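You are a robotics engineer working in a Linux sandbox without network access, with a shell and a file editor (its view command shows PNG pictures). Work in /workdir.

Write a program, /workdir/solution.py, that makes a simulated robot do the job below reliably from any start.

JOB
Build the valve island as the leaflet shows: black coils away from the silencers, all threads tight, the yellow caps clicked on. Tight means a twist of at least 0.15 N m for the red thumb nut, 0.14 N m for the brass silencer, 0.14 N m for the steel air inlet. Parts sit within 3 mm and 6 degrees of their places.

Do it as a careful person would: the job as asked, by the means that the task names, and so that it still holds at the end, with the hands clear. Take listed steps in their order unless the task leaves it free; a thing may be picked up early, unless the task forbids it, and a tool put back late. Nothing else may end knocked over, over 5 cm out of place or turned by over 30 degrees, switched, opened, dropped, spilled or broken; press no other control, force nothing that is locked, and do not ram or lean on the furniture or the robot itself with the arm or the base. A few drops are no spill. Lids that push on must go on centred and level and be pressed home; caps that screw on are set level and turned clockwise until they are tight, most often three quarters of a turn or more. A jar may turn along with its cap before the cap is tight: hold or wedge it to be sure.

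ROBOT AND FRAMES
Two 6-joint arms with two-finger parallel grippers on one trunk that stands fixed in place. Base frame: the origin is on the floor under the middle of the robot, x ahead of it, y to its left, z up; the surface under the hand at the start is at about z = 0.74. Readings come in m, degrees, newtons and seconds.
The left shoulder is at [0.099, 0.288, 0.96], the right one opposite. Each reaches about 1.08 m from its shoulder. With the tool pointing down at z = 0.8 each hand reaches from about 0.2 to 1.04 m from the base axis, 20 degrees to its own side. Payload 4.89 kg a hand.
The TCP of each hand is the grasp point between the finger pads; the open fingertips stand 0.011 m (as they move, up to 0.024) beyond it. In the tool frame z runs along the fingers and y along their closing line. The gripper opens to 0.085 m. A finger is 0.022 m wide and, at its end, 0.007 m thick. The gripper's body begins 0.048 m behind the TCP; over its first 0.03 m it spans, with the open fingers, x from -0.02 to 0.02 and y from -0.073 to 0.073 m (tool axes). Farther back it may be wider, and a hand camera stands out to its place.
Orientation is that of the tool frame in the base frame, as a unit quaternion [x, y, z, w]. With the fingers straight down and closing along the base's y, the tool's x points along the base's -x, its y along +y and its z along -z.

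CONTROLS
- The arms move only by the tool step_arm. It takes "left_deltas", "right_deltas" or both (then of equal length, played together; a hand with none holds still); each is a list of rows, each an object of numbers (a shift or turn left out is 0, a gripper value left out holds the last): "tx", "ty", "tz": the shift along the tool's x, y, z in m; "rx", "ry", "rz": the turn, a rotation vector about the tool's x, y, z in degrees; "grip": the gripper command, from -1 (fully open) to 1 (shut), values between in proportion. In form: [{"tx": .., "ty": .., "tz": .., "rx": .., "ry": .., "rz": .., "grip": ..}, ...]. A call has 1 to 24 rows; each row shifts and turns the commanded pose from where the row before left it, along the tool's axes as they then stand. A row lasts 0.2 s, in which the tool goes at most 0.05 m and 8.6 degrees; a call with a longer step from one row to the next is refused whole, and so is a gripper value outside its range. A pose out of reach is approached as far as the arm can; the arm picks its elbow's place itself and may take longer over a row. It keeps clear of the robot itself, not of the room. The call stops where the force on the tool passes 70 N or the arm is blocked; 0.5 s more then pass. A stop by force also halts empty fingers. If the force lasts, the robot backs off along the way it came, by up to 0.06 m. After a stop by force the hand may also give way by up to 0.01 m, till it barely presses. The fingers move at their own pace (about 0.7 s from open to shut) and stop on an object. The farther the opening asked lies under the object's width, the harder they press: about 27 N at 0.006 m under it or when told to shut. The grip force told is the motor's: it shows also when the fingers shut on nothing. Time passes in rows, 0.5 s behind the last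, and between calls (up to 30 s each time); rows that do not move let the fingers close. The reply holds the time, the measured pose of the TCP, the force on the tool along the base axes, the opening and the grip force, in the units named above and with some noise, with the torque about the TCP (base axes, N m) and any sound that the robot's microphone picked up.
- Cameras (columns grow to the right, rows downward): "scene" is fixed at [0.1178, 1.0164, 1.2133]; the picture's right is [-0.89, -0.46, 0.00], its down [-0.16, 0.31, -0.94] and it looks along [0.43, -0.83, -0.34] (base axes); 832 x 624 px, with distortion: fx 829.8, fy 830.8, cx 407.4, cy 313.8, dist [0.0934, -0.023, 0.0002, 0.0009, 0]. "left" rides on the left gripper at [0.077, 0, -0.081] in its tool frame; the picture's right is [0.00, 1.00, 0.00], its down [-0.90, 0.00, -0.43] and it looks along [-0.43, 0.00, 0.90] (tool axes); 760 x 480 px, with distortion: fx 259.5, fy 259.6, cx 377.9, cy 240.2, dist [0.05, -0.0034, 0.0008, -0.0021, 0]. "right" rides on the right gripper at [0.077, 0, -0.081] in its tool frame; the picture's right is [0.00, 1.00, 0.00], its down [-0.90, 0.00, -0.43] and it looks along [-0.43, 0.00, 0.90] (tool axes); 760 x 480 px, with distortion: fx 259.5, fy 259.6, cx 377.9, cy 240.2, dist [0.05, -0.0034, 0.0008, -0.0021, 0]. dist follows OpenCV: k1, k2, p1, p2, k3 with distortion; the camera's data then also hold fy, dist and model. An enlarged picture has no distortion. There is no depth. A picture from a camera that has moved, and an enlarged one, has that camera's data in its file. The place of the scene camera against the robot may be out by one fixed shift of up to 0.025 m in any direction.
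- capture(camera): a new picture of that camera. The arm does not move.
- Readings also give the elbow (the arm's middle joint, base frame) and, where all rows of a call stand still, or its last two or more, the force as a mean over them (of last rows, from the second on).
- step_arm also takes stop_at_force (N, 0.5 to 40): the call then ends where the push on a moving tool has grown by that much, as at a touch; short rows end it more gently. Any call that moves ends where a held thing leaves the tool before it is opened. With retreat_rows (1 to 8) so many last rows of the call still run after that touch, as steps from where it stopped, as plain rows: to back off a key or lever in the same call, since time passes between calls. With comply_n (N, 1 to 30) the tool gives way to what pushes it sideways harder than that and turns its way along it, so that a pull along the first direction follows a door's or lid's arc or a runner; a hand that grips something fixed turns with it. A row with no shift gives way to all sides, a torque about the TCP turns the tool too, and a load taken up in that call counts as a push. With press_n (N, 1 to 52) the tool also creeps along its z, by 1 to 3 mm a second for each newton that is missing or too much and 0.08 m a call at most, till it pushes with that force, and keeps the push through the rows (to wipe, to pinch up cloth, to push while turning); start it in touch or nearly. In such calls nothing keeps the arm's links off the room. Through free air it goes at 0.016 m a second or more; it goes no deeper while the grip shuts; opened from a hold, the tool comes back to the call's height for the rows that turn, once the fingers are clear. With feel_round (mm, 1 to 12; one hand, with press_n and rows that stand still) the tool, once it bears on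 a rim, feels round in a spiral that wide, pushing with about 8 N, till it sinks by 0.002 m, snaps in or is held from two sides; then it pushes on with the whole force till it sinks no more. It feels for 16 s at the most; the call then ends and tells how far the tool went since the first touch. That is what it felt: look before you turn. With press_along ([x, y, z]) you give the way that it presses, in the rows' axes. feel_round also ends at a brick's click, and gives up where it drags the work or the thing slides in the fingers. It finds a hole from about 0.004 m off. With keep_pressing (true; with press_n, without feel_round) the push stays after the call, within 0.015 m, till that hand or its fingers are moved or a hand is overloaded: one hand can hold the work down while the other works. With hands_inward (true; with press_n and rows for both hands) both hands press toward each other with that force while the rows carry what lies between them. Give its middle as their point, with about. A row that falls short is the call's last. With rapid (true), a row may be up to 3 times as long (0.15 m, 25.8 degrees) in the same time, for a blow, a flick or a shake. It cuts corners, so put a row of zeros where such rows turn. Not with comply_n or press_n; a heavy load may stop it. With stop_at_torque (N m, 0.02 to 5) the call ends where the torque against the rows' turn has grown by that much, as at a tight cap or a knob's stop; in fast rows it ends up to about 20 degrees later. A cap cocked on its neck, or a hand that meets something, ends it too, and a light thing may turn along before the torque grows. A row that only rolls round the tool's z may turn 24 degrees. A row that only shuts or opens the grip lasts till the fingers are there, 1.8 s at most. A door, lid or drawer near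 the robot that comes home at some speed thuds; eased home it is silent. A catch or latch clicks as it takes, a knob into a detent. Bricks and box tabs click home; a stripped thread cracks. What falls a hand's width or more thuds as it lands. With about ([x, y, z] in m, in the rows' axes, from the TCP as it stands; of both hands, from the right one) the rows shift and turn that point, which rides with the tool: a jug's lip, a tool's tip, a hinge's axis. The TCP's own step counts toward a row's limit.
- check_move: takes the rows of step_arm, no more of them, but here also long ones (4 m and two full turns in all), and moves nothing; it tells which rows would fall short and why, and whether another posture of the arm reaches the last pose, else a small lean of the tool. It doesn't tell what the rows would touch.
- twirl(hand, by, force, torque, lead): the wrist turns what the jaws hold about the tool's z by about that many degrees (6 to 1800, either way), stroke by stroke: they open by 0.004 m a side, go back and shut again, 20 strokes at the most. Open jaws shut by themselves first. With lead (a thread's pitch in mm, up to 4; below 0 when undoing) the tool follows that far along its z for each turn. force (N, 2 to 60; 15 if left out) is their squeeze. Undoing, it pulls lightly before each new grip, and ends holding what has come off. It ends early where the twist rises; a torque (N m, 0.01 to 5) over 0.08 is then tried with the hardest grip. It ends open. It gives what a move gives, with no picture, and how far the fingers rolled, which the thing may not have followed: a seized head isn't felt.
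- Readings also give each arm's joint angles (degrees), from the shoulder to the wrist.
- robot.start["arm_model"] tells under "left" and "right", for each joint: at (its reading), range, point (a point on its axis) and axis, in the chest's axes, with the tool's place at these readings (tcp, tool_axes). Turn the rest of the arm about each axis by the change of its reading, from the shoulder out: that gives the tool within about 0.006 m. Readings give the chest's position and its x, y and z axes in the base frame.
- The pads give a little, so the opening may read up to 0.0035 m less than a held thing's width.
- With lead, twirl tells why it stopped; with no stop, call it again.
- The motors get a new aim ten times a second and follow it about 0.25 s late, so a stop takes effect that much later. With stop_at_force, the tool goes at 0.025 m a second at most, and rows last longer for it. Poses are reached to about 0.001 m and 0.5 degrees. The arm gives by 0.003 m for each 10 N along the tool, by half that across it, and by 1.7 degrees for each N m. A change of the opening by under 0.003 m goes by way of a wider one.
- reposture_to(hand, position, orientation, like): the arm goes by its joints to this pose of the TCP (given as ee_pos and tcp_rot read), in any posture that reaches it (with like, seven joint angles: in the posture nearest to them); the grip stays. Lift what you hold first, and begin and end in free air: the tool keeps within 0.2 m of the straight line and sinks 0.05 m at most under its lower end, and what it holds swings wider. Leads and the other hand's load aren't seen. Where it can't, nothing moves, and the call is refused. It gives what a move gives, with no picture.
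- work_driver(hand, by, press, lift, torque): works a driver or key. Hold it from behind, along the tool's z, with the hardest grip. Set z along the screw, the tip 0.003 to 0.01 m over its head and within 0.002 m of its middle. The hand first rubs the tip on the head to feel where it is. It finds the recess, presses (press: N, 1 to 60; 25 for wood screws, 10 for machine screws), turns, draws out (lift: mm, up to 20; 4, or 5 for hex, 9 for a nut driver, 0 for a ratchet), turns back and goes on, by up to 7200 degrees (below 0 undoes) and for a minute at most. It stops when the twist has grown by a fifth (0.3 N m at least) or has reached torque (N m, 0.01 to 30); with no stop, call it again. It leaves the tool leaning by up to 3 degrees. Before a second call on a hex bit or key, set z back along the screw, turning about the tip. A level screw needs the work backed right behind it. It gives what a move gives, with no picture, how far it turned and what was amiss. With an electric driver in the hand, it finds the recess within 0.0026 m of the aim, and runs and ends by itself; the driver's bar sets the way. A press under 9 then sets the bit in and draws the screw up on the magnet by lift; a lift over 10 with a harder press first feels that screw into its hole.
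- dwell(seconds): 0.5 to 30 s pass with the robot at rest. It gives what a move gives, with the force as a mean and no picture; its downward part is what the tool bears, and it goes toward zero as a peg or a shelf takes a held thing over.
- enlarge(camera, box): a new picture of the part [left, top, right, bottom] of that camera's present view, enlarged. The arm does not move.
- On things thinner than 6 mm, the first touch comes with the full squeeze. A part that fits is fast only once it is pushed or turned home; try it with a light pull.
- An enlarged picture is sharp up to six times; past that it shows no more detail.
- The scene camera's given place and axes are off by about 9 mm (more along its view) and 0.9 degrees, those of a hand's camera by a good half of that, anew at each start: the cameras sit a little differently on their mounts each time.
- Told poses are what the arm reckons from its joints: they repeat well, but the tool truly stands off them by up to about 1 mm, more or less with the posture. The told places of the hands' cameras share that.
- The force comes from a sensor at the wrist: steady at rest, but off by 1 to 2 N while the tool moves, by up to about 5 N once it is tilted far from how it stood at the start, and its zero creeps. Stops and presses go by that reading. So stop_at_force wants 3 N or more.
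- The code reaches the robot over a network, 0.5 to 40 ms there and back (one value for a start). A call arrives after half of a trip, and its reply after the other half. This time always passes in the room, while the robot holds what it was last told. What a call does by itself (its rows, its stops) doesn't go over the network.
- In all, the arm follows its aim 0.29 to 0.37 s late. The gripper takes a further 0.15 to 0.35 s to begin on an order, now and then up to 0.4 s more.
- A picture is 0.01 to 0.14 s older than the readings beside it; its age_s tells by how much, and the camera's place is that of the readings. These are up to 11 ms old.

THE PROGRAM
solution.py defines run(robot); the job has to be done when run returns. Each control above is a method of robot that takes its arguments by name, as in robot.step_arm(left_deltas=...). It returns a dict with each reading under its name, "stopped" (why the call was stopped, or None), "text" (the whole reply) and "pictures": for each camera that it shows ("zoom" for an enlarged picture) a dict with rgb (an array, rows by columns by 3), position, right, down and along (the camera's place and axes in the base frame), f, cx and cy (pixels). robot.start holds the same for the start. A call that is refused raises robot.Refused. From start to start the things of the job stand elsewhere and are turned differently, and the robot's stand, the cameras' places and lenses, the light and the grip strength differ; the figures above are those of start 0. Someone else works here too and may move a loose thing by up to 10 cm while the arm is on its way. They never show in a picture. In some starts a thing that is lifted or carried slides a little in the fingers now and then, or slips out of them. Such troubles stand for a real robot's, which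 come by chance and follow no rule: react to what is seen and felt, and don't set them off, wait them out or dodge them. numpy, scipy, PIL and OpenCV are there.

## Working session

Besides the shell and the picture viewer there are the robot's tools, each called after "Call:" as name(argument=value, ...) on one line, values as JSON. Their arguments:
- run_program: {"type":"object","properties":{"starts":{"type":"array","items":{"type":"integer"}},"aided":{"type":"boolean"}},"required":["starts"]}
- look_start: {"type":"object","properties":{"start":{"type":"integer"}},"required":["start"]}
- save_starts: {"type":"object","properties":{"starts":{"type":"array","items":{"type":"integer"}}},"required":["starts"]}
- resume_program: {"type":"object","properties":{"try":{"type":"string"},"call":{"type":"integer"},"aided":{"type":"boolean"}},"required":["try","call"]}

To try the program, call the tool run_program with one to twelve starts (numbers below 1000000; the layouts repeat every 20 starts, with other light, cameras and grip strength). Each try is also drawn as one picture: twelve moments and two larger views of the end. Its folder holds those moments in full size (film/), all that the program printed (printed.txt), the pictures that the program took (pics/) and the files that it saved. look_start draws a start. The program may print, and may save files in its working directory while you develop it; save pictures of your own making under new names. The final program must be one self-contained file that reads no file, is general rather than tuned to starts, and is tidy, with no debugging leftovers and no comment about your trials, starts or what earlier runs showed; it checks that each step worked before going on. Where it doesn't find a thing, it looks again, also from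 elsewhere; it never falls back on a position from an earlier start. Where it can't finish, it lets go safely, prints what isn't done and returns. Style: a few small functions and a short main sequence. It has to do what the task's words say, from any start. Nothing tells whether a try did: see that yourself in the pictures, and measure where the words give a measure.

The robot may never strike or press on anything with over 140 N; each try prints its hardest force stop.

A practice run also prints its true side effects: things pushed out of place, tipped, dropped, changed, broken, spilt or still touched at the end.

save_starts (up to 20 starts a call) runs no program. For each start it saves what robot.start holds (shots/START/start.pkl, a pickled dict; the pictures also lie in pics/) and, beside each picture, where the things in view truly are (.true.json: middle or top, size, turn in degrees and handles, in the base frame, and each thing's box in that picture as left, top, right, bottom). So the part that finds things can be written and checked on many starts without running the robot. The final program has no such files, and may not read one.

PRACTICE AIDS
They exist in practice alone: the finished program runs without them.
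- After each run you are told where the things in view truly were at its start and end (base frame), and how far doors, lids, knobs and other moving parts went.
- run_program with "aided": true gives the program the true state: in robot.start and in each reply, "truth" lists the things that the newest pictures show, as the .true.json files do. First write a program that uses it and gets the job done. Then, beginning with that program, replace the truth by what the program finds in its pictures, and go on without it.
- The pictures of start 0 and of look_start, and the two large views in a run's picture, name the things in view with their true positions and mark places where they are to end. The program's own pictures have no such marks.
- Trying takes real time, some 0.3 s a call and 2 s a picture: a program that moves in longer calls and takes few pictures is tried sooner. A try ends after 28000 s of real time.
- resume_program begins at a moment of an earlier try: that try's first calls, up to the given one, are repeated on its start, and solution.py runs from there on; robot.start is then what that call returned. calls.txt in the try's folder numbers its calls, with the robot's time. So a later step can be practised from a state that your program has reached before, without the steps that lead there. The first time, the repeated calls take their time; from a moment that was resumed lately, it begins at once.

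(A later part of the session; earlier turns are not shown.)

```bash
cd /workdir && cat src/c_vision.py src/d_hand.py
```

```text
# ---------------------------------------------------------------- pictures

TABLE_BLUE = np.array([0.822, 1.0, 1.195])
FREE = np.array([0.02, 0.02, 0.01, 0.3, 0.3, 0.3])      # how far a fit may shift (m) and turn (rad) a thing
RESTING = np.array([0.02, 0.02, 0.002, 0.1, 0.1, 0.3])
FLAT = np.array([0.02, 0.02, 1e-5, 1e-5, 1e-5, 0.3])
ON_A_PIN = np.array([0.0003, 0.0003, 0.01, 1e-5, 1e-5, 1e-5])
IN_HAND = np.array([0.004, 0.0003, 0.002, 0.01, 0.15, 0.01])


def ramp(values, low, high):
    return np.clip((values - low) / (high - low), 0, 1)


def paint_match(rgb, paint):
    """From 0 to 1: how well white-balanced colours agree with a paint."""
    mean = rgb.mean(-1) + 4
    red, blue = (rgb[..., 0] - rgb[..., 1]) / mean, (rgb[..., 2] - rgb[..., 1]) / mean
    if paint == "red":
        return ramp(red + blue, 0.1, 0.3) * ramp(red, 0.1, 0.25)
    if paint == "blue":
        return ramp(0.524 * red + 0.476 * blue, 0.035, 0.075) * ramp(blue - red, 0.15, 0.3)
    if paint in ("green", "teal"):
        greener = ramp(blue / np.minimum(red, -0.01), 0.35, 0.55)
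        return ramp(-red, 0.22, 0.36) * ramp(-blue, -0.1, 0) * (greener if paint == "green" else 1 - greener)
    if paint in ("yellow", "brass"):
        browner = ramp(-red / np.minimum(blue, -0.01), 0.3, 0.5)
        warm = ramp(-blue, 0.15, 0.35) * ramp(red, -0.1, 0) * ramp(red + blue, 0.3, 0.1)
        return warm * (0.6 + 0.4 * (browner if paint == "brass" else 1 - browner))
    tint = ramp(abs(red + blue), 0.16, 0.08)
    if paint == "paper":
        return tint * ramp(red - blue, 0.02, 0.08)
    return tint * ramp(abs(blue - red), *((0.6, 0.45) if paint == "metal" else (0.25, 0.13)))


class View:
    """A picture with its pinhole camera; clear marks the pixels that are not covered by the gripper."""

    def __init__(self, rgb, clear, pose, focal, centre):
        self.rgb, self.clear, self.pose, self.focal, self.centre = rgb, clear, pose, focal, np.array(centre)

    @property
    def eye(self):
        return self.pose[:3, 3]

    def project(self, points):
        seen = (points - self.eye) @ self.pose[:3, :3]
        return seen[..., :2] / np.maximum(seen[..., 2:], 1e-3) * self.focal + self.centre

    def cast(self, pixels, height):
        """Where the rays of these pixels reach that height."""
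        flat = (np.asarray(pixels, float) - self.centre) / self.focal
        rays = flat @ self.pose[:3, :2].T + self.pose[:3, 2]
        return self.eye + rays * (height - self.eye[2]) / rays[..., 2:]

    def pixel_size(self, point):
        return max((point - self.eye) @ self.pose[:3, 2], 0.03) / self.focal

    def sample(self, image, points):
        pixels = self.project(points).astype(np.float32).reshape(len(points), -1, 2)
        return cv2.remap(image, pixels, None, cv2.INTER_LINEAR).reshape(points.shape[:-1] + image.shape[2:])

    def shows(self, points):
        return self.sample(self.clear, points) == 255

    def share(self, thing):
        """How much of the thing is in view."""
        return self.shows(carry(thing.pose, thing.kind.model.edges[::7, :3])).mean()

    def colours(self, points):
        return self.sample(self.rgb, points)

    def cover(self, mask, solids, pose, value, margin):
        """Draws the solids' silhouettes into the mask, wider by the margin (pixels)."""
        for solid in solids:
            outline = cv2.convexHull(self.project(carry(pose, solid.points)).clip(-9999, 9999).astype(np.int32))
            cv2.fillConvexPoly(mask, outline, value)
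            cv2.polylines(mask, [outline], True, value, 2 * margin + 1)

    def outline(self, model, pose, most=900):
        """The model's outline; edges that fall on one line of the picture share their weight."""
        points, across, length = model.outline(pose, self.eye, most)
        flat = self.project(points) * self.pixel_size(points.mean(0))
        ways = unit(self.project(points + across * MM) - self.project(points))
        gaps = flat[:, None] - flat
        close = np.exp(-((gaps * ways).sum(2) / (0.8 * MM)) ** 2 - (gaps ** 2).sum(2) / (5 * MM) ** 2)
        return points, across, length / (close @ length + 2 * MM)

    def edge_offsets(self, points, across, reach):
        """For each point, how far across lies the likeliest edge, and how plain it is (0 to 1)."""
        pixel = self.pixel_size(points.mean(0))
        steps = np.arange(-int(reach / pixel) - 3, int(reach / pixel) + 4) * pixel
        colours = self.colours(points[:, None] + across[:, None] * steps[:, None])
        slope = norm(colours[:, 2:] - colours[:, :-2], axis=2) / (colours.mean((1, 2))[:, None] + 30)
        before, here, after, steps = slope[:, :-2], slope[:, 1:-1], slope[:, 2:], steps[2:-2]
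        plain = here ** 2 / (here ** 2 + 0.08 ** 2) * (here >= before) * (here > after)
        best = (plain * here ** 0.3 * np.exp(-(steps / max(reach, pixel)) ** 2)).argmax(1)
        before, here, after, plain = (a[np.arange(len(best)), best] for a in (before, here, after, plain))
        between = 0.5 * (after - before) / np.maximum(2 * here - before - after, 1e-6)
        return steps[best] + between.clip(-0.5, 0.5) * pixel, plain


def refine(model, pose, views, freedom=FREE, reach=0.004, axes=np.eye(3)):
    """Moves the pose till the model's edges lie on those in the views. Freedom is along and about the axes."""
    moved = np.zeros(6)
    for reach in np.geomspace(reach, 0.0006, 8):
        middle, rows, offsets, weights = carry(pose, model.middle), [], [], []
        for view in views:
            points, across, length = model.outline(pose, view.eye, 3000)
            offset, plain = view.edge_offsets(points, across, reach)
            rows.append(np.hstack([across @ axes, np.cross(points - middle, across) @ axes]))
            offsets.append(offset)
            weights.append(plain * view.shows(points) * length / 0.01 / (view.pixel_size(middle) + reach / 4) ** 2)
        rows, offsets, weights, step = np.vstack(rows), np.hstack(offsets), np.hstack(weights), np.zeros(6)
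        for _ in range(4):
            weighted = rows.T * weights / (1 + ((offsets - rows @ step) / (reach / 2)) ** 2) ** 2
            step = np.linalg.solve(weighted @ rows + np.diag(freedom ** -2), weighted @ offsets - moved / freedom ** 2)
        moved += step
        pose = frame(middle + axes @ step[:3]) @ spin(axes @ step[3:]) @ frame(-middle) @ pose
    return pose


def agreement(model, pose, view):
    """From 0 to 1: how well edges and colours bear the pose out; and the share of the model that is in view."""
    points, across, length = view.outline(model, pose)
    shown = length * view.shows(points)
    if shown.sum() < 0.08 * length.sum():
        return 0.0, 0.0
    slack = max(0.7 * MM, view.pixel_size(points.mean(0)))
    offset, plain = view.edge_offsets(points, across, slack)
    edges = np.average(plain * np.exp(-0.5 * (offset / slack) ** 2), weights=shown)
    points, paints, facing = model.faces(pose, view.eye)
    colours, facing = view.colours(points), facing * view.shows(points)
    matches = [np.average(paint_match(colours[paints == paint], paint), weights=facing[paints == paint])
               for paint in set(paints) if np.count_nonzero(facing[paints == paint]) > 4]
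    return edges * np.mean(matches or 0), shown.sum() / length.sum()


def score(model, pose, views, enough=0.7):
    """The mean agreement, marked down if less than enough of the model is in view."""
    values, shares = np.transpose([agreement(model, pose, view) for view in views])
    return values @ shares / max(shares.sum(), enough)


class TopView(View):
    """Views redrawn as seen straight down from eye, true at one height; where they overlap, the first wins."""

    def __init__(self, views, eye, middle, half, pixel):
        size, focal = int(2 * half / pixel), (eye[2] - middle[2]) / pixel
        centre = size / 2 + (eye - middle)[:2] * (1, -1) / pixel
        super().__init__(np.zeros((size, size, 3), np.float32), np.zeros((size, size), np.uint8),
                         frame(eye, np.diag([1.0, -1.0, -1.0])), focal, centre)
        ground = self.cast(np.dstack(np.meshgrid(np.arange(size), np.arange(size))), middle[2])
        self.pixel, self.maps = pixel, {}
        source = np.zeros((size, size), np.uint8)
        for number, view in enumerate(views, 1):
            new = view.shows(ground) & (source == 0)
            smooth = cv2.GaussianBlur(view.rgb, (0, 0), 0.4 * pixel / max(view.pixel_size(middle), 0.1 * MM))
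            self.rgb[new], source[new] = view.sample(smooth, ground)[new], number
        self.clear[(source > 0) & (cv2.morphologyEx(source, cv2.MORPH_GRADIENT, np.ones((3, 3))) == 0)] = 255

    def map(self, key):
        """For a paint, where it is; for a number, where edges cross that eighth of a half turn."""
        if key not in self.maps:
            if isinstance(key, str):
                found = paint_match(self.rgb, key)
            else:
                c, s = np.float32([np.cos(key * np.pi / 8), np.sin(key * np.pi / 8)])
                dx, dy = cv2.Sobel(self.rgb, -1, 1, 0), cv2.Sobel(self.rgb, -1, 0, 1)
                slope = (norm(c * dx + s * dy, axis=2) - norm(c * dy - s * dx, axis=2)).clip(0)
                found = cv2.GaussianBlur(slope / (slope + 0.5 * self.rgb.mean(2) + 15) * (self.clear > 0), (0, 0), 0.9)
            self.maps[key] = found.astype(np.float32) * (self.clear > 0)
        return self.maps[key]

    def tally(self, keys, points, weights, reach):
        """The weighted mean of the points' maps, for every shift of the points by up to reach pixels."""
        total = np.zeros((2 * reach + 1, 2 * reach + 1), np.float32)
        corners = self.project(points).round().astype(int).clip(reach, len(self.clear) - reach - 1) - reach
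        for key, (u, v), weight in zip(keys, corners, np.float32(weights / weights.sum())):
            total += weight * self.map(key)[v:v + len(total), u:u + len(total)]
        return total

    def best_shift(self, model, pose, reach):
        """The pose slid by up to reach to where it agrees best, and a measure of that."""
        reach = int(reach / self.pixel)
        points, across, length = self.outline(model, pose, 130 if model.radius < 0.1 else 500)
        ways = self.project(points + across * MM) - self.project(points)
        eighths = np.round(np.arctan2(ways[:, 1], ways[:, 0]) / np.pi * 8).astype(int) % 8
        total = self.tally(eighths.tolist(), points, length, reach)
        points, paints, facing = model.faces(pose, self.eye, 50 if model.radius < 0.1 else 200)
        share = {paint: facing[paints == paint].sum() for paint in set(paints)}
        total *= self.tally(paints.tolist(), points, facing / [share[paint] for paint in paints], reach) ** 2
        v, u = np.unravel_index(total.argmax(), total.shape)
        return total[v, u], shift((u - reach) * self.pixel, (reach - v) * self.pixel) @ pose


def guess(kind, rest, spot, reach, top, yaws=(-180, 180)):
    """The pose near the spot in which a thing that lies this way agrees best with the top view, with a measure."""
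    span = kind.repeat if tilt(rest) % 180 < 1 else 360
    turns = np.arange(yaws[0], min(yaws[1], yaws[0] + span + 0.1), np.degrees(3.5 * top.pixel / kind.model.radius))
    return max((top.best_shift(kind.model, frame(spot) @ turn(z=yaw) @ kind.resting(rest), reach) for yaw in turns),
               key=lambda found: found[0])


def search(kind, spot, reach, views, yaws=(-180, 180)):
    """The best match for a big flat thing that stands on the table within reach of the spot."""
    level = spot + UP * kind.solids[0].points[:, 2].max()
    eye = spot + 30 * UP if len(views) > 1 else views[0].eye
    top = TopView(views, eye, level, reach + kind.model.radius * 1.2 + 0.01, 2 * MM)
    return fitted(Thing(kind, guess(kind, np.eye(4), spot, reach, top, yaws)[1]), views, FLAT, 0.008)


def identify(kind, spot, views, floor):
    """The best match near the spot for a part of this kind, in any way that it may rest on the floor there."""
    pixel, reach = np.clip(kind.model.radius / 30, MM, 2 * MM), kind.model.radius * 0.6 + 0.015
    views, spot = nearest_first(views, spot)[:3], np.r_[spot[:2], floor.under(spot[None])]
    level = spot + UP * kind.solids[0].points[:, 2].max()
    top = TopView(views, views[0].eye, level, reach + kind.model.radius * 1.2 + 0.02, pixel)
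    guesses = [guess(kind, rest, spot, reach, top) for rest in (np.eye(4), *kind.rests)]
    poses = [pose for measure, pose in guesses if measure >= 0.6 * max(found[0] for found in guesses)]
    for pose in poses[:]:
        settled = floor.settled(kind.model, pose)
        if apart(settled, pose) > 0.002:
            poses.append(top.best_shift(kind.model, settled, 0.012)[1])
    found = max((fitted(Thing(kind, pose), views, RESTING, 4 * pixel) for pose in poses), key=likelihood)
    return leaned(found, views, floor) if norm(views[0].eye - spot) < 0.3 else found


def leaned(thing, views, floor):
    """The thing, tipped about for as long as that mends a poor fit: it may lean on something."""
    while 0.25 < thing.score < 0.72:
        middle = thing.middle
        moves = [*(frame(middle) @ turn(*angles) @ frame(-middle) for angles in np.vstack([np.eye(3), -np.eye(3)]) * 8),
                 *(frame(unit(views[0].eye - middle) * nearer) for nearer in (0.004, -0.004))]
        fits = [fitted(Thing(thing.kind, move @ thing.pose), views, FREE, 0.003) for move in moves]
        fits = [fit for fit in fits if fit.score > thing.score + 0.03 and floor.clear(fit.cloud, 0, -0.003)]
        if not fits:
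            break
        thing = best(fits)
    return thing


def nearest_first(views, spot):
    """The views in the order of how well they show the spot and what is round it."""
    ring = spot + np.array(list(product((-0.04, 0, 0.04), (-0.04, 0, 0.04), (0.0, 0.03))))
    return sorted(views, key=lambda view: norm(view.eye - spot) - view.shows(ring).mean())


def best(things):
    return max(things, key=lambda thing: thing.score)


def likelihood(thing):
    """Apart from the flat nut, things seldom stand on their heads."""
    return thing.score * (0.75 if tilt(thing.pose) > 155 and thing.kind is not NUT else 1)


def fitted(thing, views, freedom, reach=0.004, axes=np.eye(3), enough=0.7):
    """The thing with its pose refined and scored in those views that show it."""
    views = [view for view in views if view.share(thing) > 0.2] or views
    pose = refine(thing.kind.model, thing.pose, views, freedom, reach, axes)
    if not thing.kind.repeat:       # of a round thing's equal poses, the one with a level y
        pose = frame(pose[:3, 3]) @ turn(z=heading(pose[:, 2])) @ turn(y=tilt(pose))
    return Thing(thing.kind, pose, score(thing.kind.model, pose, views, enough))


def blobs(view, paint, free):
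    """The middle pixels of the patches in this paint, largest first."""
    pixel = (view.eye[2] - TABLE) / view.focal
    match, least = paint_match(view.rgb, paint), 0.008 if paint in ("grey", "pale") else 0.002
    if paint == "pale":
        light, side = cv2.GaussianBlur(view.rgb[..., 1], (0, 0), 1.5), int(0.04 / pixel)
        match *= cv2.morphologyEx(light, cv2.MORPH_TOPHAT, np.ones((side, side))) > 0.12 * light
    patches = cv2.morphologyEx((match > 0.45) * free, cv2.MORPH_OPEN, np.ones((int(least / pixel) + 1,) * 2))
    _, _, stats, middles = cv2.connectedComponentsWithStats(patches)
    areas = stats[1:, cv2.CC_STAT_AREA] * pixel ** 2
    return [middles[i + 1] for i in np.argsort(-areas) if areas[i] > 5e-5 + 4 * least ** 2]


# ---------------------------------------------------------------- an arm

TIGHT = 0.22                    # N m, with a margin over what the job asks for


class Setback(Exception):
    """A step did not work out."""


def camera_pose(picture):
    axes = np.column_stack([picture["right"], picture["down"], picture["along"]])
    return frame(picture["position"], Rotation.from_matrix(axes).as_matrix())


def white_balance(rgb):
    """The gains that give the table, the bluest large surface in view, its known tint."""
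    colours = cv2.blur(rgb, (5, 5))[::4, ::4].reshape(-1, 3) + 1.0
    colours = colours[colours.sum(1) > 120]
    blueness = colours[:, 2] / colours[:, 0]
    table = colours[blueness > np.percentile(blueness, 65)]
    return np.float32(TABLE_BLUE / np.median(table / table[:, 1:2], 0))


def row(step):
    """A step in the tool's own frame as a row for step_arm."""
    values = [*step[:3, 3], *Rotation.from_matrix(step[:3, :3]).as_rotvec(degrees=True)]
    return dict(zip(("tx", "ty", "tz", "rx", "ry", "rz"), map(float, values)))


class Hand:
    """One arm with its gripper and its camera."""

    def __init__(self, robot, side):
        self.robot, self.side, self.reading = robot, side, robot.start
        self.outward = 1 if side == "left" else -1
        self.base = np.add(robot.start["chest position"], robot.start["arm_model"][side]["point"][0])
        self.lens = robot.start["pictures"][side]
        self.gains, self.size = white_balance(self.lens["rgb"]), np.array(self.lens["rgb"].shape[1::-1])
        self.mount = self.told_mount = inv(self.pose) @ camera_pose(self.lens)
        self.load = None            # the thing in the jaws, with its pose in the tool frame
        self.came_from = self.pose
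        self.failed_grips = []      # tool poses that are not to be tried again while there are others

    @property
    def pose(self):
        return frame(self.told("ee_pos"), Rotation.from_quat(self.told("tcp_rot")).as_matrix())

    @property
    def opening(self):
        """In whole millimetres."""
        return round(self.told("opening") / MM)

    @property
    def cloud(self):
        """Points on the hand and on its load, in the tool frame."""
        points = hand_cloud(self.opening)
        return np.vstack([points, self.load.cloud]) if self.load else points

    def told(self, name):
        return self.reading[f"{self.side}_{name}"]

    def heard(self, sound):
        return any(line.startswith("heard") and sound in line for line in self.reading["text"].splitlines())

    def call(self, control, **arguments):
        try:
            return getattr(self.robot, control)(**arguments)
        except self.robot.Refused as refusal:
            raise Setback(f"{control} was refused: {refusal}") from None

    def holds(self):
        return self.load and self.told("opening") > 0.008 and "left the tool" not in (self.reading["stopped"] or "")

    def wrist(self, pose):
        """Whether the arm can take this pose, and the angle of its last joint there."""
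        along = pose[:3, 2]
        centre = pose[:3, 3] - 0.2425 * along - self.base
        azimuth = np.arctan2(centre[1], centre[0]) + self.outward * np.arcsin(0.134 / max(norm(centre[:2]), 0.2))
        across = np.array([-np.sin(azimuth), np.cos(azimuth), 0])
        link = unit(np.cross(along, across))
        joint = centre - 0.1 * link
        roll = np.degrees(np.arctan2(link @ pose[:3, 1], -link @ pose[:3, 0]))
        stretch = norm(joint - across * (joint @ across))
        off_the_trunk = centre[0] + self.base[0] > 0.33 or centre[1] * self.outward > -0.2
        return (0.22 < stretch < 0.815 and abs(along @ across) < 0.87 and abs(roll) < 168 and off_the_trunk
                and joint[2] + self.base[2] > TABLE + 0.16 and pose[1, 3] * self.outward > -0.25), roll

    def reaches(self, pose):
        return self.wrist(pose)[0]

    def drawn_in(self, pose):
        """The pose, moved towards the shoulder till the arm reaches it."""
        inward = unit((self.base - pose[:3, 3]) * (1, 1, 0))
        poses = [frame(inward * step) @ pose for step in np.arange(0, 0.2, 0.005)]
        return next(filter(self.reaches, poses), pose)

    def path(self, start, goal, stride=0.045):
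        """Poses along a straight line, turning the way that the last joint has room for."""
        lean = Rotation.from_matrix(swing(start[:3, 2], goal[:3, 2])[:3, :3]).as_rotvec()
        twist = heading((inv(spin(lean) @ start) @ goal)[:, 0])
        twist += 360 * round((self.wrist(goal)[1] - self.wrist(start)[1] - twist) / 360)
        count = int(max(apart(start, goal) / stride, np.hypot(twist, np.degrees(norm(lean))) / 8)) + 1
        return [frame(start[:3, 3] + (goal - start)[:3, 3] * t, (spin(lean * t) @ start @ turn(z=twist * t))[:3, :3])
                for t in np.linspace(0, 1, count + 1)]

    def play(self, rows, **options):
        """Runs the rows; tells why they were stopped, if they were."""
        for first in range(0, len(rows), 24):
            self.came_from = self.pose
            self.reading = self.call("step_arm", **{f"{self.side}_deltas": rows[first:first + 24]}, **options)
            if self.load and not self.holds():
                raise Setback(f"the {self.load.kind.name} slipped out of the {self.side} hand")
            if self.reading["stopped"]:
                break
        return self.reading["stopped"]

    def move(self, goal, stride=0.045, settle=0, **options):
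        """Heads straight for the goal, then waits for settle rows; tells why it was stopped, if it was."""
        poses = self.path(self.pose, goal, stride)
        return self.play([row(inv(a) @ b) for a, b in zip(poses, poses[1:])] + [{}] * settle, **options)

    def go(self, goal, settle=0):
        """Moves through free air."""
        stopped = self.move(goal, settle=settle)
        if stopped or apart(self.pose, goal) > 0.008:
            raise Setback(f"the {self.side} arm fell short: {stopped}")

    def home_in(self, goal):
        """Goes there, and then takes out the play of the joints by halves."""
        self.go(goal)
        for _ in range(4):
            if norm((goal - self.pose)[:2, 3]) > 0.00035:
                self.play([{name: value / 2 for name, value in row(inv(self.pose) @ goal).items()}])

    def travel(self, goal, heights):
        """Goes up, across and down, by the lowest way that is clear, and comes to rest."""
        start, cloud = self.pose, self.cloud
        for rise, by_robot in product(np.arange(0, 0.25, 0.025), (False, True)):
            height = max(start[2, 3], goal[2, 3]) + rise
            stops = [self.drawn_in(shift(z=height - end[2, 3]) @ end) for end in (start, goal)]
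            stops[1:1] = [shift(min(0.55 - stop[0, 3], 0)) @ stop for stop in stops] * by_robot
            poses = [pose for a, b in zip(stops, stops[1:]) for pose in self.path(a, b, 0.02)]
            if all(self.reaches(pose) and heights.clear(carry(pose, cloud), 15, 0.015) for pose in poses):
                for stop in stops:
                    if min(apart(stop, self.pose), apart(stop, goal)) > 0.004 or angle_between(stop, self.pose) > 2:
                        self.go(stop)
                return self.go(goal, settle=2)
        raise Setback(f"no clear way for the {self.side} arm")

    def jaws(self, opening_mm):
        """Opens or shuts the jaws, which ends any hold."""
        self.load = None
        self.play([{"grip": 1 - 2 * min(opening_mm / WIDE_OPEN, 1)}])

    def twirl(self, degrees, pitch):
        """Screws in what is between the jaws; tells whether it has come tight."""
        self.reading = self.call("twirl", hand=self.side, by=float(degrees), force=15, torque=TIGHT, lead=pitch)
        return "rose to the torque asked for" in (self.reading["stopped"] or "")

    def look(self, points=None, box=(188, 50, 568, 290)):
        """An enlarged picture of the points, or else of the box."""
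        if points is not None:
            lens = View(None, None, self.pose @ self.mount, self.lens["f"], (self.lens["cx"], self.lens["cy"]))
            pixels = lens.project(points)
            box = [*(pixels.min(0) - 20).clip(0, self.size - 80), *(pixels.max(0) + 20).clip(80, self.size)]
        picture = self.call("enlarge", camera=self.side, box=[int(edge) for edge in box])["pictures"]["zoom"]
        tool = frame(self.told("ee_pos"), (camera_pose(picture) @ inv(self.told_mount))[:3, :3])
        view = View(cv2.GaussianBlur(picture["rgb"] * self.gains, (0, 0), 0.8),
                    np.full(picture["rgb"].shape[:2], 255, np.uint8),
                    tool @ self.mount, picture["f"], (picture["cx"], picture["cy"]))
        view.tool = tool
        view.cover(view.clear, fingers(self.opening).solids, tool, 0, int(view.focal / 100) + 1)
        return view
```

```bash
cd /workdir && cat src/e_bench.py src/f_survey.py src/g_grips.py
```

```text
# ---------------------------------------------------------------- what is on the table

PLAIN = 0.35                    # the least score at which a thing counts as seen
PRESUMED = 1.0                  # the score of a thing that was let go somewhere and has not been seen since


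class Bench:
    """What is known of the table: the fixtures, the island as far as it is built, and the loose parts."""

    def __init__(self):
        self.island, self.fixtures, self.sighted = None, [], []
        self.mounted = []           # with their poses on the island
        self.setbacks = 0           # counted, so that a new try differs from the last

    def lacking(self, kind):
        """How many parts of this kind are still to be mounted."""
        return sum(part.kind is kind for part in JOB[len(self.mounted):])

    @property
    def loose(self):
        """Of the things sighted, the likeliest, as many as there can be."""
        ranked = sorted(self.sighted, key=likelihood, reverse=True)
        return [thing for number, thing in enumerate(ranked)
                if sum(other.kind is thing.kind for other in ranked[:number]) < self.lacking(thing.kind)]

    def misses(self, kind, least=PLAIN):
        """Whether fewer parts of this kind have been sighted with that score than are needed."""
        return sum(thing.kind is kind and thing.score > least for thing in self.loose) < self.lacking(kind)

    def floor(self):
        """The heights of what loose parts can lie on."""
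        return Heights([*self.fixtures, self.island])

    def heights(self, without=None):
        return Heights([thing for thing in (*self.fixtures, self.island, *self.loose) if thing is not without])

    def find_fixtures(self, views):
        self.fixtures = []
        for kind, marks, spot in FIXTURES:
            marked = Kind(kind.name, marks, kind.paint)
            found = search(marked, np.array(spot), 0.2, nearest_first(views, spot), (-12, 13))
            self.fixtures.append(Thing(kind, found.pose, found.score))

    def unexplained(self, view, paint, known):
        """The pixels where a patch of this paint would be a part that is not known yet."""
        free, mats, leaflet = view.clear.copy(), self.fixtures[:2], self.fixtures[2]
        for thing in (*self.fixtures, self.island, *known):
            solids = thing.kind.solids[paint == "pale" and thing in mats:]
            if paint not in ("grey", "pale") and thing is not leaflet:
                solids = [solid for solid in solids if solid.paint in (paint, LOOKALIKES.get(paint), None)
                          and thing not in mats]
            margin = (0.015 if thing is leaflet else 0.004) / max(view.pixel_size(thing.pose[:3, 3]), 0.2 * MM)
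            view.cover(free, solids, thing.pose, 0, int(margin))
        return free

    def new_spots(self, view, paint, known, floor):
        """The places on the table where the view shows this paint, though no known thing has it there."""
        for pixel in blobs(view, paint, self.unexplained(view, paint, known)):
            ray = view.cast(pixel, TABLE + np.arange(0.1, 0, -0.002)[:, None])
            spot = ray[np.argmax(ray[:, 2] < floor.under(ray) + 0.015)]
            if self.has_place(spot, floor):
                yield spot

    def has_place(self, spot, floor):
        """Whether a part can lie there: on this table, and not high on the leaflet."""
        aside = spot[1] - np.mean([mat.middle[1] for mat in self.fixtures[:2]])
        return abs(aside) < 0.58 and 0.25 < spot[0] < 1.15 and floor.under(spot[None]) < TABLE + 0.1

    def update(self, views):
        """Finds afresh the loose parts that the views show, and gives them."""
        shown = [thing for thing in self.sighted if max(view.share(thing) for view in views) > 0.8]
        unseen = self.sighted = [thing for thing in self.sighted if thing not in shown]
        floor, doubtful = self.floor(), set(unseen) - set(self.loose)
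        for (paint, kinds), view in product(TELLTALES.items(), views):
            kinds = [kind for kind in kinds if self.lacking(kind)]
            for spot in self.new_spots(view, paint, set(self.sighted) - doubtful, floor) if kinds else ():
                self.admit(max((identify(kind, spot, views, floor) for kind in kinds), key=likelihood))
        for thing in shown:
            self.admit(fitted(thing, nearest_first(views, thing.middle)[:3], RESTING))
            settled = any(other.contains(thing.middle) and other.score > 0.6 for other in self.sighted)
            if self.lacking(thing.kind) and not settled:
                self.admit(identify(thing.kind, thing.middle, views, floor))
        return [thing for thing in self.loose if thing not in unseen]

    def comb(self, kind, views):
        """Tries the shape of a part everywhere, for one that does not show its colour."""
        floor, step = self.floor(), kind.model.radius + 0.025
        for spot in np.array(list(product(np.arange(0.3, 1.1, step), np.arange(-0.8, 0.8, step), [TABLE]))):
            if self.has_place(spot, floor) and any(view.shows(spot[None]) for view in views):
                self.admit(identify(kind, spot, views, floor))

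    def admit(self, new):
        """Of things that claim one spot, the likeliest is kept."""
        rivals = [thing for thing in self.sighted if thing.contains(new.middle, MM) or new.contains(thing.middle, MM)]
        mounted = any(part.contains(carry(inv(self.island.pose), new.middle), 0) for part in self.mounted)
        if new.score > PLAIN and not mounted and all(likelihood(new) > likelihood(thing) for thing in rivals):
            self.sighted = [thing for thing in self.sighted if thing not in rivals] + [new]

    def refit_island(self, view, screens):
        """Follows the island, which creeps over the table as it is worked on; the screens hide some of it."""
        model = Model([solid for solid in self.island.kind.solids if solid not in screens], screens)
        pose = refine(model, self.island.pose, [view], FLAT, 0.003)
        self.island = Thing(self.island.kind, pose, score(model, pose, [view], 0.1))
        if self.island.score < PLAIN:
            raise Setback("the island is not where it was")

    def refit_part(self, part, view, freedom, screens=(), lift=0.0):
        """A part on the island, or so far above its place, as the view shows it, with its pose on the island."""
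        model = Model(part.solids, [*self.island.kind.solids, *screens])
        pose = refine(model, shift(z=lift) @ self.island.pose, [view], freedom, 0.002)
        return Thing(part.kind, inv(self.island.pose) @ pose @ part.pose, score(model, pose, [view], 0.3))

    def add(self, part):
        self.mounted.append(part)
        self.island = Thing(Kind("island", self.island.kind.solids + part.solids, "metal"), self.island.pose)


# ---------------------------------------------------------------- looking round

def facing(position, yaw=0.0, pitch=0.0):
    """A tool pose with the fingers down; at yaw 0 the camera is on the robot's side."""
    return frame(position) @ turn(z=yaw) @ DOWN @ turn(y=pitch)


def rise(hand):
    """Up to where nothing on the table is in the way."""
    if hand.pose[2, 3] < 1.0:
        hand.go(hand.drawn_in(shift(z=1.02 - hand.pose[2, 3]) @ hand.pose))


def park(hand):
    aside = facing((0.42, 0.6 * hand.outward, 1.06))
    if apart(hand.pose, aside) > 0.02:
        rise(hand)
        hand.go(aside)


def overview(hand, offset=0.0):
    """Pictures of this hand's half of the table, from well above everything on it."""
    views = []
    for x, y in ((0.42, 0.5), (0.6, 0.5), (0.78, 0.5), (0.76, 0.17), (0.6, 0.17), (0.42, 0.17)):
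        hand.move(hand.drawn_in(facing((x - offset, (y - offset) * hand.outward, 1.08))), settle=2)
        views.append(hand.look())
    park(hand)
    return views


def sight(view, island, reach):
    """The island as this view alone has it, however the camera may sit on its mount."""
    yaw, loosely = heading(island.pose[:, 0]), FREE * (1, 1, 2, 0.07, 0.07, 1)
    spread = 4 if reach < 0.05 else 40
    spots = np.r_[island.middle[:2], TABLE] + np.outer(np.linspace(-0.02, 0.02, 5), unit(view.eye - island.middle))
    found = [search(island.kind, spot, reach, [view], (yaw - spread, yaw + spread + 1)) for spot in spots]
    return best(fitted(thing, [view], loosely, 0.006) for thing in found)


def calibrate(hand, pose, wide_views):
    """Finds how the camera really sits on the hand, from views of the manifold's ports; gives the manifold's pose."""
    ports, sightings = np.array([port.middle for port in PORTS.solids]), []
    above = carry(pose, (0, -0.015, 0.16))
    straight = heading(above - hand.base)
    for turned, pitch, aside in ((0, 0, 0), (-90, 0, 0), (-155, -20, 0), (0, 0, 0.08), (90, 0, 0), (0, 22, 0)):
        tool = facing(above, straight + turned, pitch) @ shift(np.sin(np.radians(pitch)) * 0.15, aside)
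        hand.go(hand.drawn_in(tool), settle=2)
        view = hand.look(carry(pose, MANIFOLD.solids[0].points))
        seen = sight(view, Thing(MANIFOLD, pose), 0.03)
        if seen.score > 0.55:
            exact = refine(PORTS, seen.pose, [view], FREE * (1, 1, 1, 0.02, 0.02, 1), 0.001)
            sightings.append((view, carry(inv(view.pose) @ exact, ports)))
    if len(sightings) < 4:
        raise Setback("the manifold is not where it seemed to be")

    def unpack(x):
        return hand.told_mount @ frame(x[:3]) @ spin(x[3:6]), pose @ shift(*x[6:8]) @ spin((0, 0, x[8]))

    def misfit(x):
        mount, manifold = unpack(x)
        errors = [carry(inv(view.tool @ mount) @ manifold, ports) - seen for view, seen in sightings]
        return np.r_[np.ravel(errors) / 0.0002, x[3:6] / 0.01]

    hand.mount, pose = unpack(least_squares(misfit, np.zeros(9), loss="soft_l1", x_scale=0.01).x)
    for view in wide_views:
        view.pose = view.tool @ hand.mount
    return pose


def find_island(hand, island):
    """The island near where it is thought to be, from a view that shows all of it."""
    above = np.r_[island.middle[:2], 1.06] - (0.03, 0, 0)
    rise(hand)
    hand.go(hand.drawn_in(facing(above, heading(above - hand.base))), settle=2)
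    found = sight(hand.look(box=(140, 0, 620, 300)), island, 0.12)
    return Thing(island.kind, frame(np.r_[found.pose[:2, 3], TABLE]) @ turn(z=heading(found.pose[:, 0])), found.score)


def survey(hands, bench):
    """Looks the table over and calibrates the cameras on the manifold."""
    for hand in hands:
        park(hand)
    views = {hand: overview(hand) for hand in hands}
    spots = {hand: np.array([0.65, 0.1 * hand.outward, TABLE]) for hand in hands}
    bench.island = best(search(MANIFOLD, spot, 0.25, nearest_first(views[hand], spot)) for hand, spot in spots.items())
    for hand in hands:
        bench.island = Thing(MANIFOLD, calibrate(hand, find_island(hand, bench.island).pose, views[hand]))
        park(hand)
    views = sum(views.values(), [])
    bench.find_fixtures(views)
    bench.update(views)


# ---------------------------------------------------------------- choosing a grip

GIVE = 0.0015                   # how much deeper a grip may be meant than the fingertips get before they touch down
DROP = 0.003                    # how far above the table a thing may be let go, if the fingers touch down first


@dataclass
class Plan:
    """How a hand takes a thing and where it brings it."""
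    hand: Hand
    thing: Thing
    grip: np.ndarray            # the tool's pose in the thing's frame
    width: int                  # of the thing between the jaws, in mm
    opening: int                # of the jaws on their way down, in mm
    goal: np.ndarray = None     # the thing's pose at the end
    final: bool = True          # the goal is its place on the island, not a free spot on the way


def straight_grips(kind):
    """Grips along the thing's own z, or nearly so for the sake of reach, each with its width and its rank."""
    ranks = list(dict.fromkeys(hold[1:] for hold in kind.holds))
    for (yaw, width, aside, z), side, slant in product(kind.holds, (90, 270), (0, 4, -4)):
        tips = turn(z=yaw + side) @ shift(aside * MM, 0, (z + abs(slant) / 4) * MM) @ DOWN @ turn(y=slant)
        yield tips @ shift(z=-fingertip(width * MM)), width, ranks.index((width, aside, z)) + 3 * abs(slant)


def slanting_grips(thing):
    """Grips that slant about the line between the jaws, each with its width; the firmest first."""
    kind, grips = thing.kind, []
    cores = [(shift(z=kind.core * MM) @ turn(z=yaw + side) @ DOWN, width, 0)
             for (yaw, width), side in product(dict.fromkeys(hold[:2] for hold in kind.holds), (90, 270))]
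    cores += [(shift(z=kind.tall / 2 * MM) @ turn(x=side), kind.tall, 6) for side in (90, 270) if kind.tall]
    for core, width, rank in cores:
        for slant, depth, aside in product(range(-145, 146, 10), (8, 5, 2, 0), (0, 1.5, -1.5, 3, -3, 6, -6)):
            grip = core @ turn(y=slant) @ shift(aside * MM, 0, depth * MM - fingertip(width * MM))
            tool = thing.pose @ grip
            if abs(tool[2, 1]) < 0.65 and tilt(tool) > 120:
                grips.append((rank - tilt(tool) / 15 - depth + abs(aside) / 4 + 20 * abs(tool[2, 1]), grip, width))
    return [entry[1:] for entry in sorted(grips, key=lambda entry: entry[0])]


def backed(tool, distance):
    """The tool pose raised without a shift along the line between the jaws."""
    return frame(unit(UP - tool[2, 1] * tool[:3, 1]) * distance) @ tool


def effort(hand, tool):
    """Less for a tool pose that is near and leaves the last joint room to turn either way."""
    return abs(hand.wrist(tool)[1]) / 120 + 2 * apart(tool, hand.pose)


def has_room(hand, tool, openings, heights, margin):
    """Whether the hand can get to the tool pose and open so wide there."""
    return (hand.reaches(tool) and hand.reaches(backed(tool, 0.04))
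            and all(heights.clear(carry(tool, hand_cloud(opening)), margin) for opening in openings))


def way_in(hand, tool, width, heights):
    """The opening with which the jaws get round a thing there, and how tight that is; None if they do not."""
    if any(apart(tool, failed) < 0.004 and angle_between(tool, failed) < 12 for failed in hand.failed_grips):
        return None, None
    for tight, (spare, margin, give) in enumerate(((14, 8, 0), (12, 4, 0), (8, 2, 0), (5, 1, 0), (8, 2, GIVE))):
        opening = min(width + spare, WIDE_OPEN)
        if has_room(hand, shift(z=give) @ tool, (width, opening), heights, margin):
            return opening, tight
    return None, None


def goal_for(plan, place, step, heights):
    """The place, turned about its z by that multiple of step which suits the arm best; None if there is no room."""
    goals = sorted((place @ turn(z=yaw) for yaw in range(0, 360, step)),
                   key=lambda goal: abs(plan.hand.wrist(goal @ plan.grip)[1]))
    return next((goal for goal in goals
                 if has_room(plan.hand, goal @ plan.grip, (plan.width, plan.width + 6), heights, 2)), None)


def direct_plan(hands, things, place, bench):
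    """The best way to take one of the things straight to the place."""
    plans, floor = [], bench.floor()
    for thing in things:
        heights = bench.heights(without=thing)
        for hand, (grip, width, rank) in product(hands, straight_grips(thing.kind)):
            tool = thing.pose @ grip
            opening, tight = way_in(hand, tool, width, heights) if tilt(tool) > 150 else (None, None)
            if opening:
                cost = rank + 1.5 * tight + effort(hand, tool) - tilt(tool) / 10
                plans.append((cost, Plan(hand, thing, grip, width, opening)))
    for _, plan in sorted(plans, key=lambda entry: entry[0]):
        plan.goal = goal_for(plan, place, plan.thing.kind.repeat or 15, floor)
        if plan.goal is not None:
            return plan


def leeway(tool):
    """By how many millimetres the jaws open to leave a thing on the table: less if one of them is under it."""
    return round(14 - 10 * abs(tool[2, 1]))


def free_spots(hand, kind, grip, width, rest, heights, near):
    """Poses on the bare table, within easy reach, where the hand can set the thing down lying that way."""
    spots = np.array(list(product(np.arange(0.42, 0.72, 0.02), np.arange(-0.4, 0.41, 0.02), [TABLE])))
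    spots = spots[heights.under(spots, 55) < TABLE + MM]
    for spot, yaw in product(spots[np.argsort(norm(spots - (0.55, near, TABLE), axis=1))][:100:10], range(0, 360, 30)):
        goal = frame(spot) @ turn(z=yaw) @ kind.resting(rest)
        tool = shift(z=DROP) @ goal @ grip
        if (has_room(hand, tool, (width, min(width + leeway(tool), WIDE_OPEN)), heights, 8)
                and heights.clear(carry(shift(z=MM) @ goal, kind.model.cloud), 15)):
            yield goal


def turnings(thing, tipped):
    """Ways to leave the thing tipped by that angle: the grip, its width, and the turn into how it then lies."""
    for grip, width in slanting_grips(thing):
        by_foot_and_top = abs(grip[2, 1]) > 0.5
        yield grip, width, turn(y=tipped) if by_foot_and_top else spin(grip[:3, 1] * np.radians(tipped))
    if thing.kind is BAR and not tipped:        # off its side it falls by itself, from a lean past its balance
        for aside, side in product((0, 30, -30, 60, -60, 90, -90), (90, 270)):
            tips = shift(-2.5 * MM, aside * MM, 6 * MM) @ turn(y=-90) @ turn(z=side) @ DOWN
            yield tips @ shift(z=-fingertip(12 * MM)), 12, turn(y=40)


def detours(hands, things, place, bench, tippings):
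    """Plans to set one of the things on a free spot, tipped by one of these angles."""
    for tipped, thing in product(tippings, things):
        heights, kind = bench.heights(without=thing), thing.kind
        for (grip, width, rest), hand in product(turnings(thing, tipped), hands[::(-1) ** bench.setbacks]):
            lying = kind.resting(rest)
            if (tilt(rest @ grip) > 120 and carry(lying, kind.model.points)[:, 2].max() < 0.04
                    and carry(lying @ grip, hand_cloud(width))[:, 2].min() > -DROP):
                opening, _ = way_in(hand, thing.pose @ grip, width, heights)
                for goal in free_spots(hand, kind, grip, width, rest, heights, place[1, 3]) if opening else ():
                    yield Plan(hand, thing, grip, width, opening, goal, final=False)


def best_plan(hands, things, place, bench):
    """Straight to the place if that can be; else upright to a free spot; else so that it can be stood up next."""
    handier = (plan for plan in islice(detours(hands, things, place, bench, (90, -90)), 60)
               if any(detours(hands, [Thing(plan.thing.kind, plan.goal)], place, bench, (0,))))
    return (direct_plan(hands, things, place, bench)
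            or next(chain(detours(hands, things, place, bench, (0, 12, -12)), handier), None))


def grip_on(hands, kind, place):
    """The hand and the grip for turning a part that stands on its thread, as upright as the reach allows."""
    options = [(rank + effort(hand, place @ grip), hand, grip)
               for hand, (grip, _, rank) in product(hands, straight_grips(kind))
               if hand.reaches(place @ grip) and hand.reaches(backed(place @ grip, 0.04))]
    if not options:
        raise Setback(f"the {kind.name} is out of reach")
    return min(options, key=lambda option: option[0])[1:]
```

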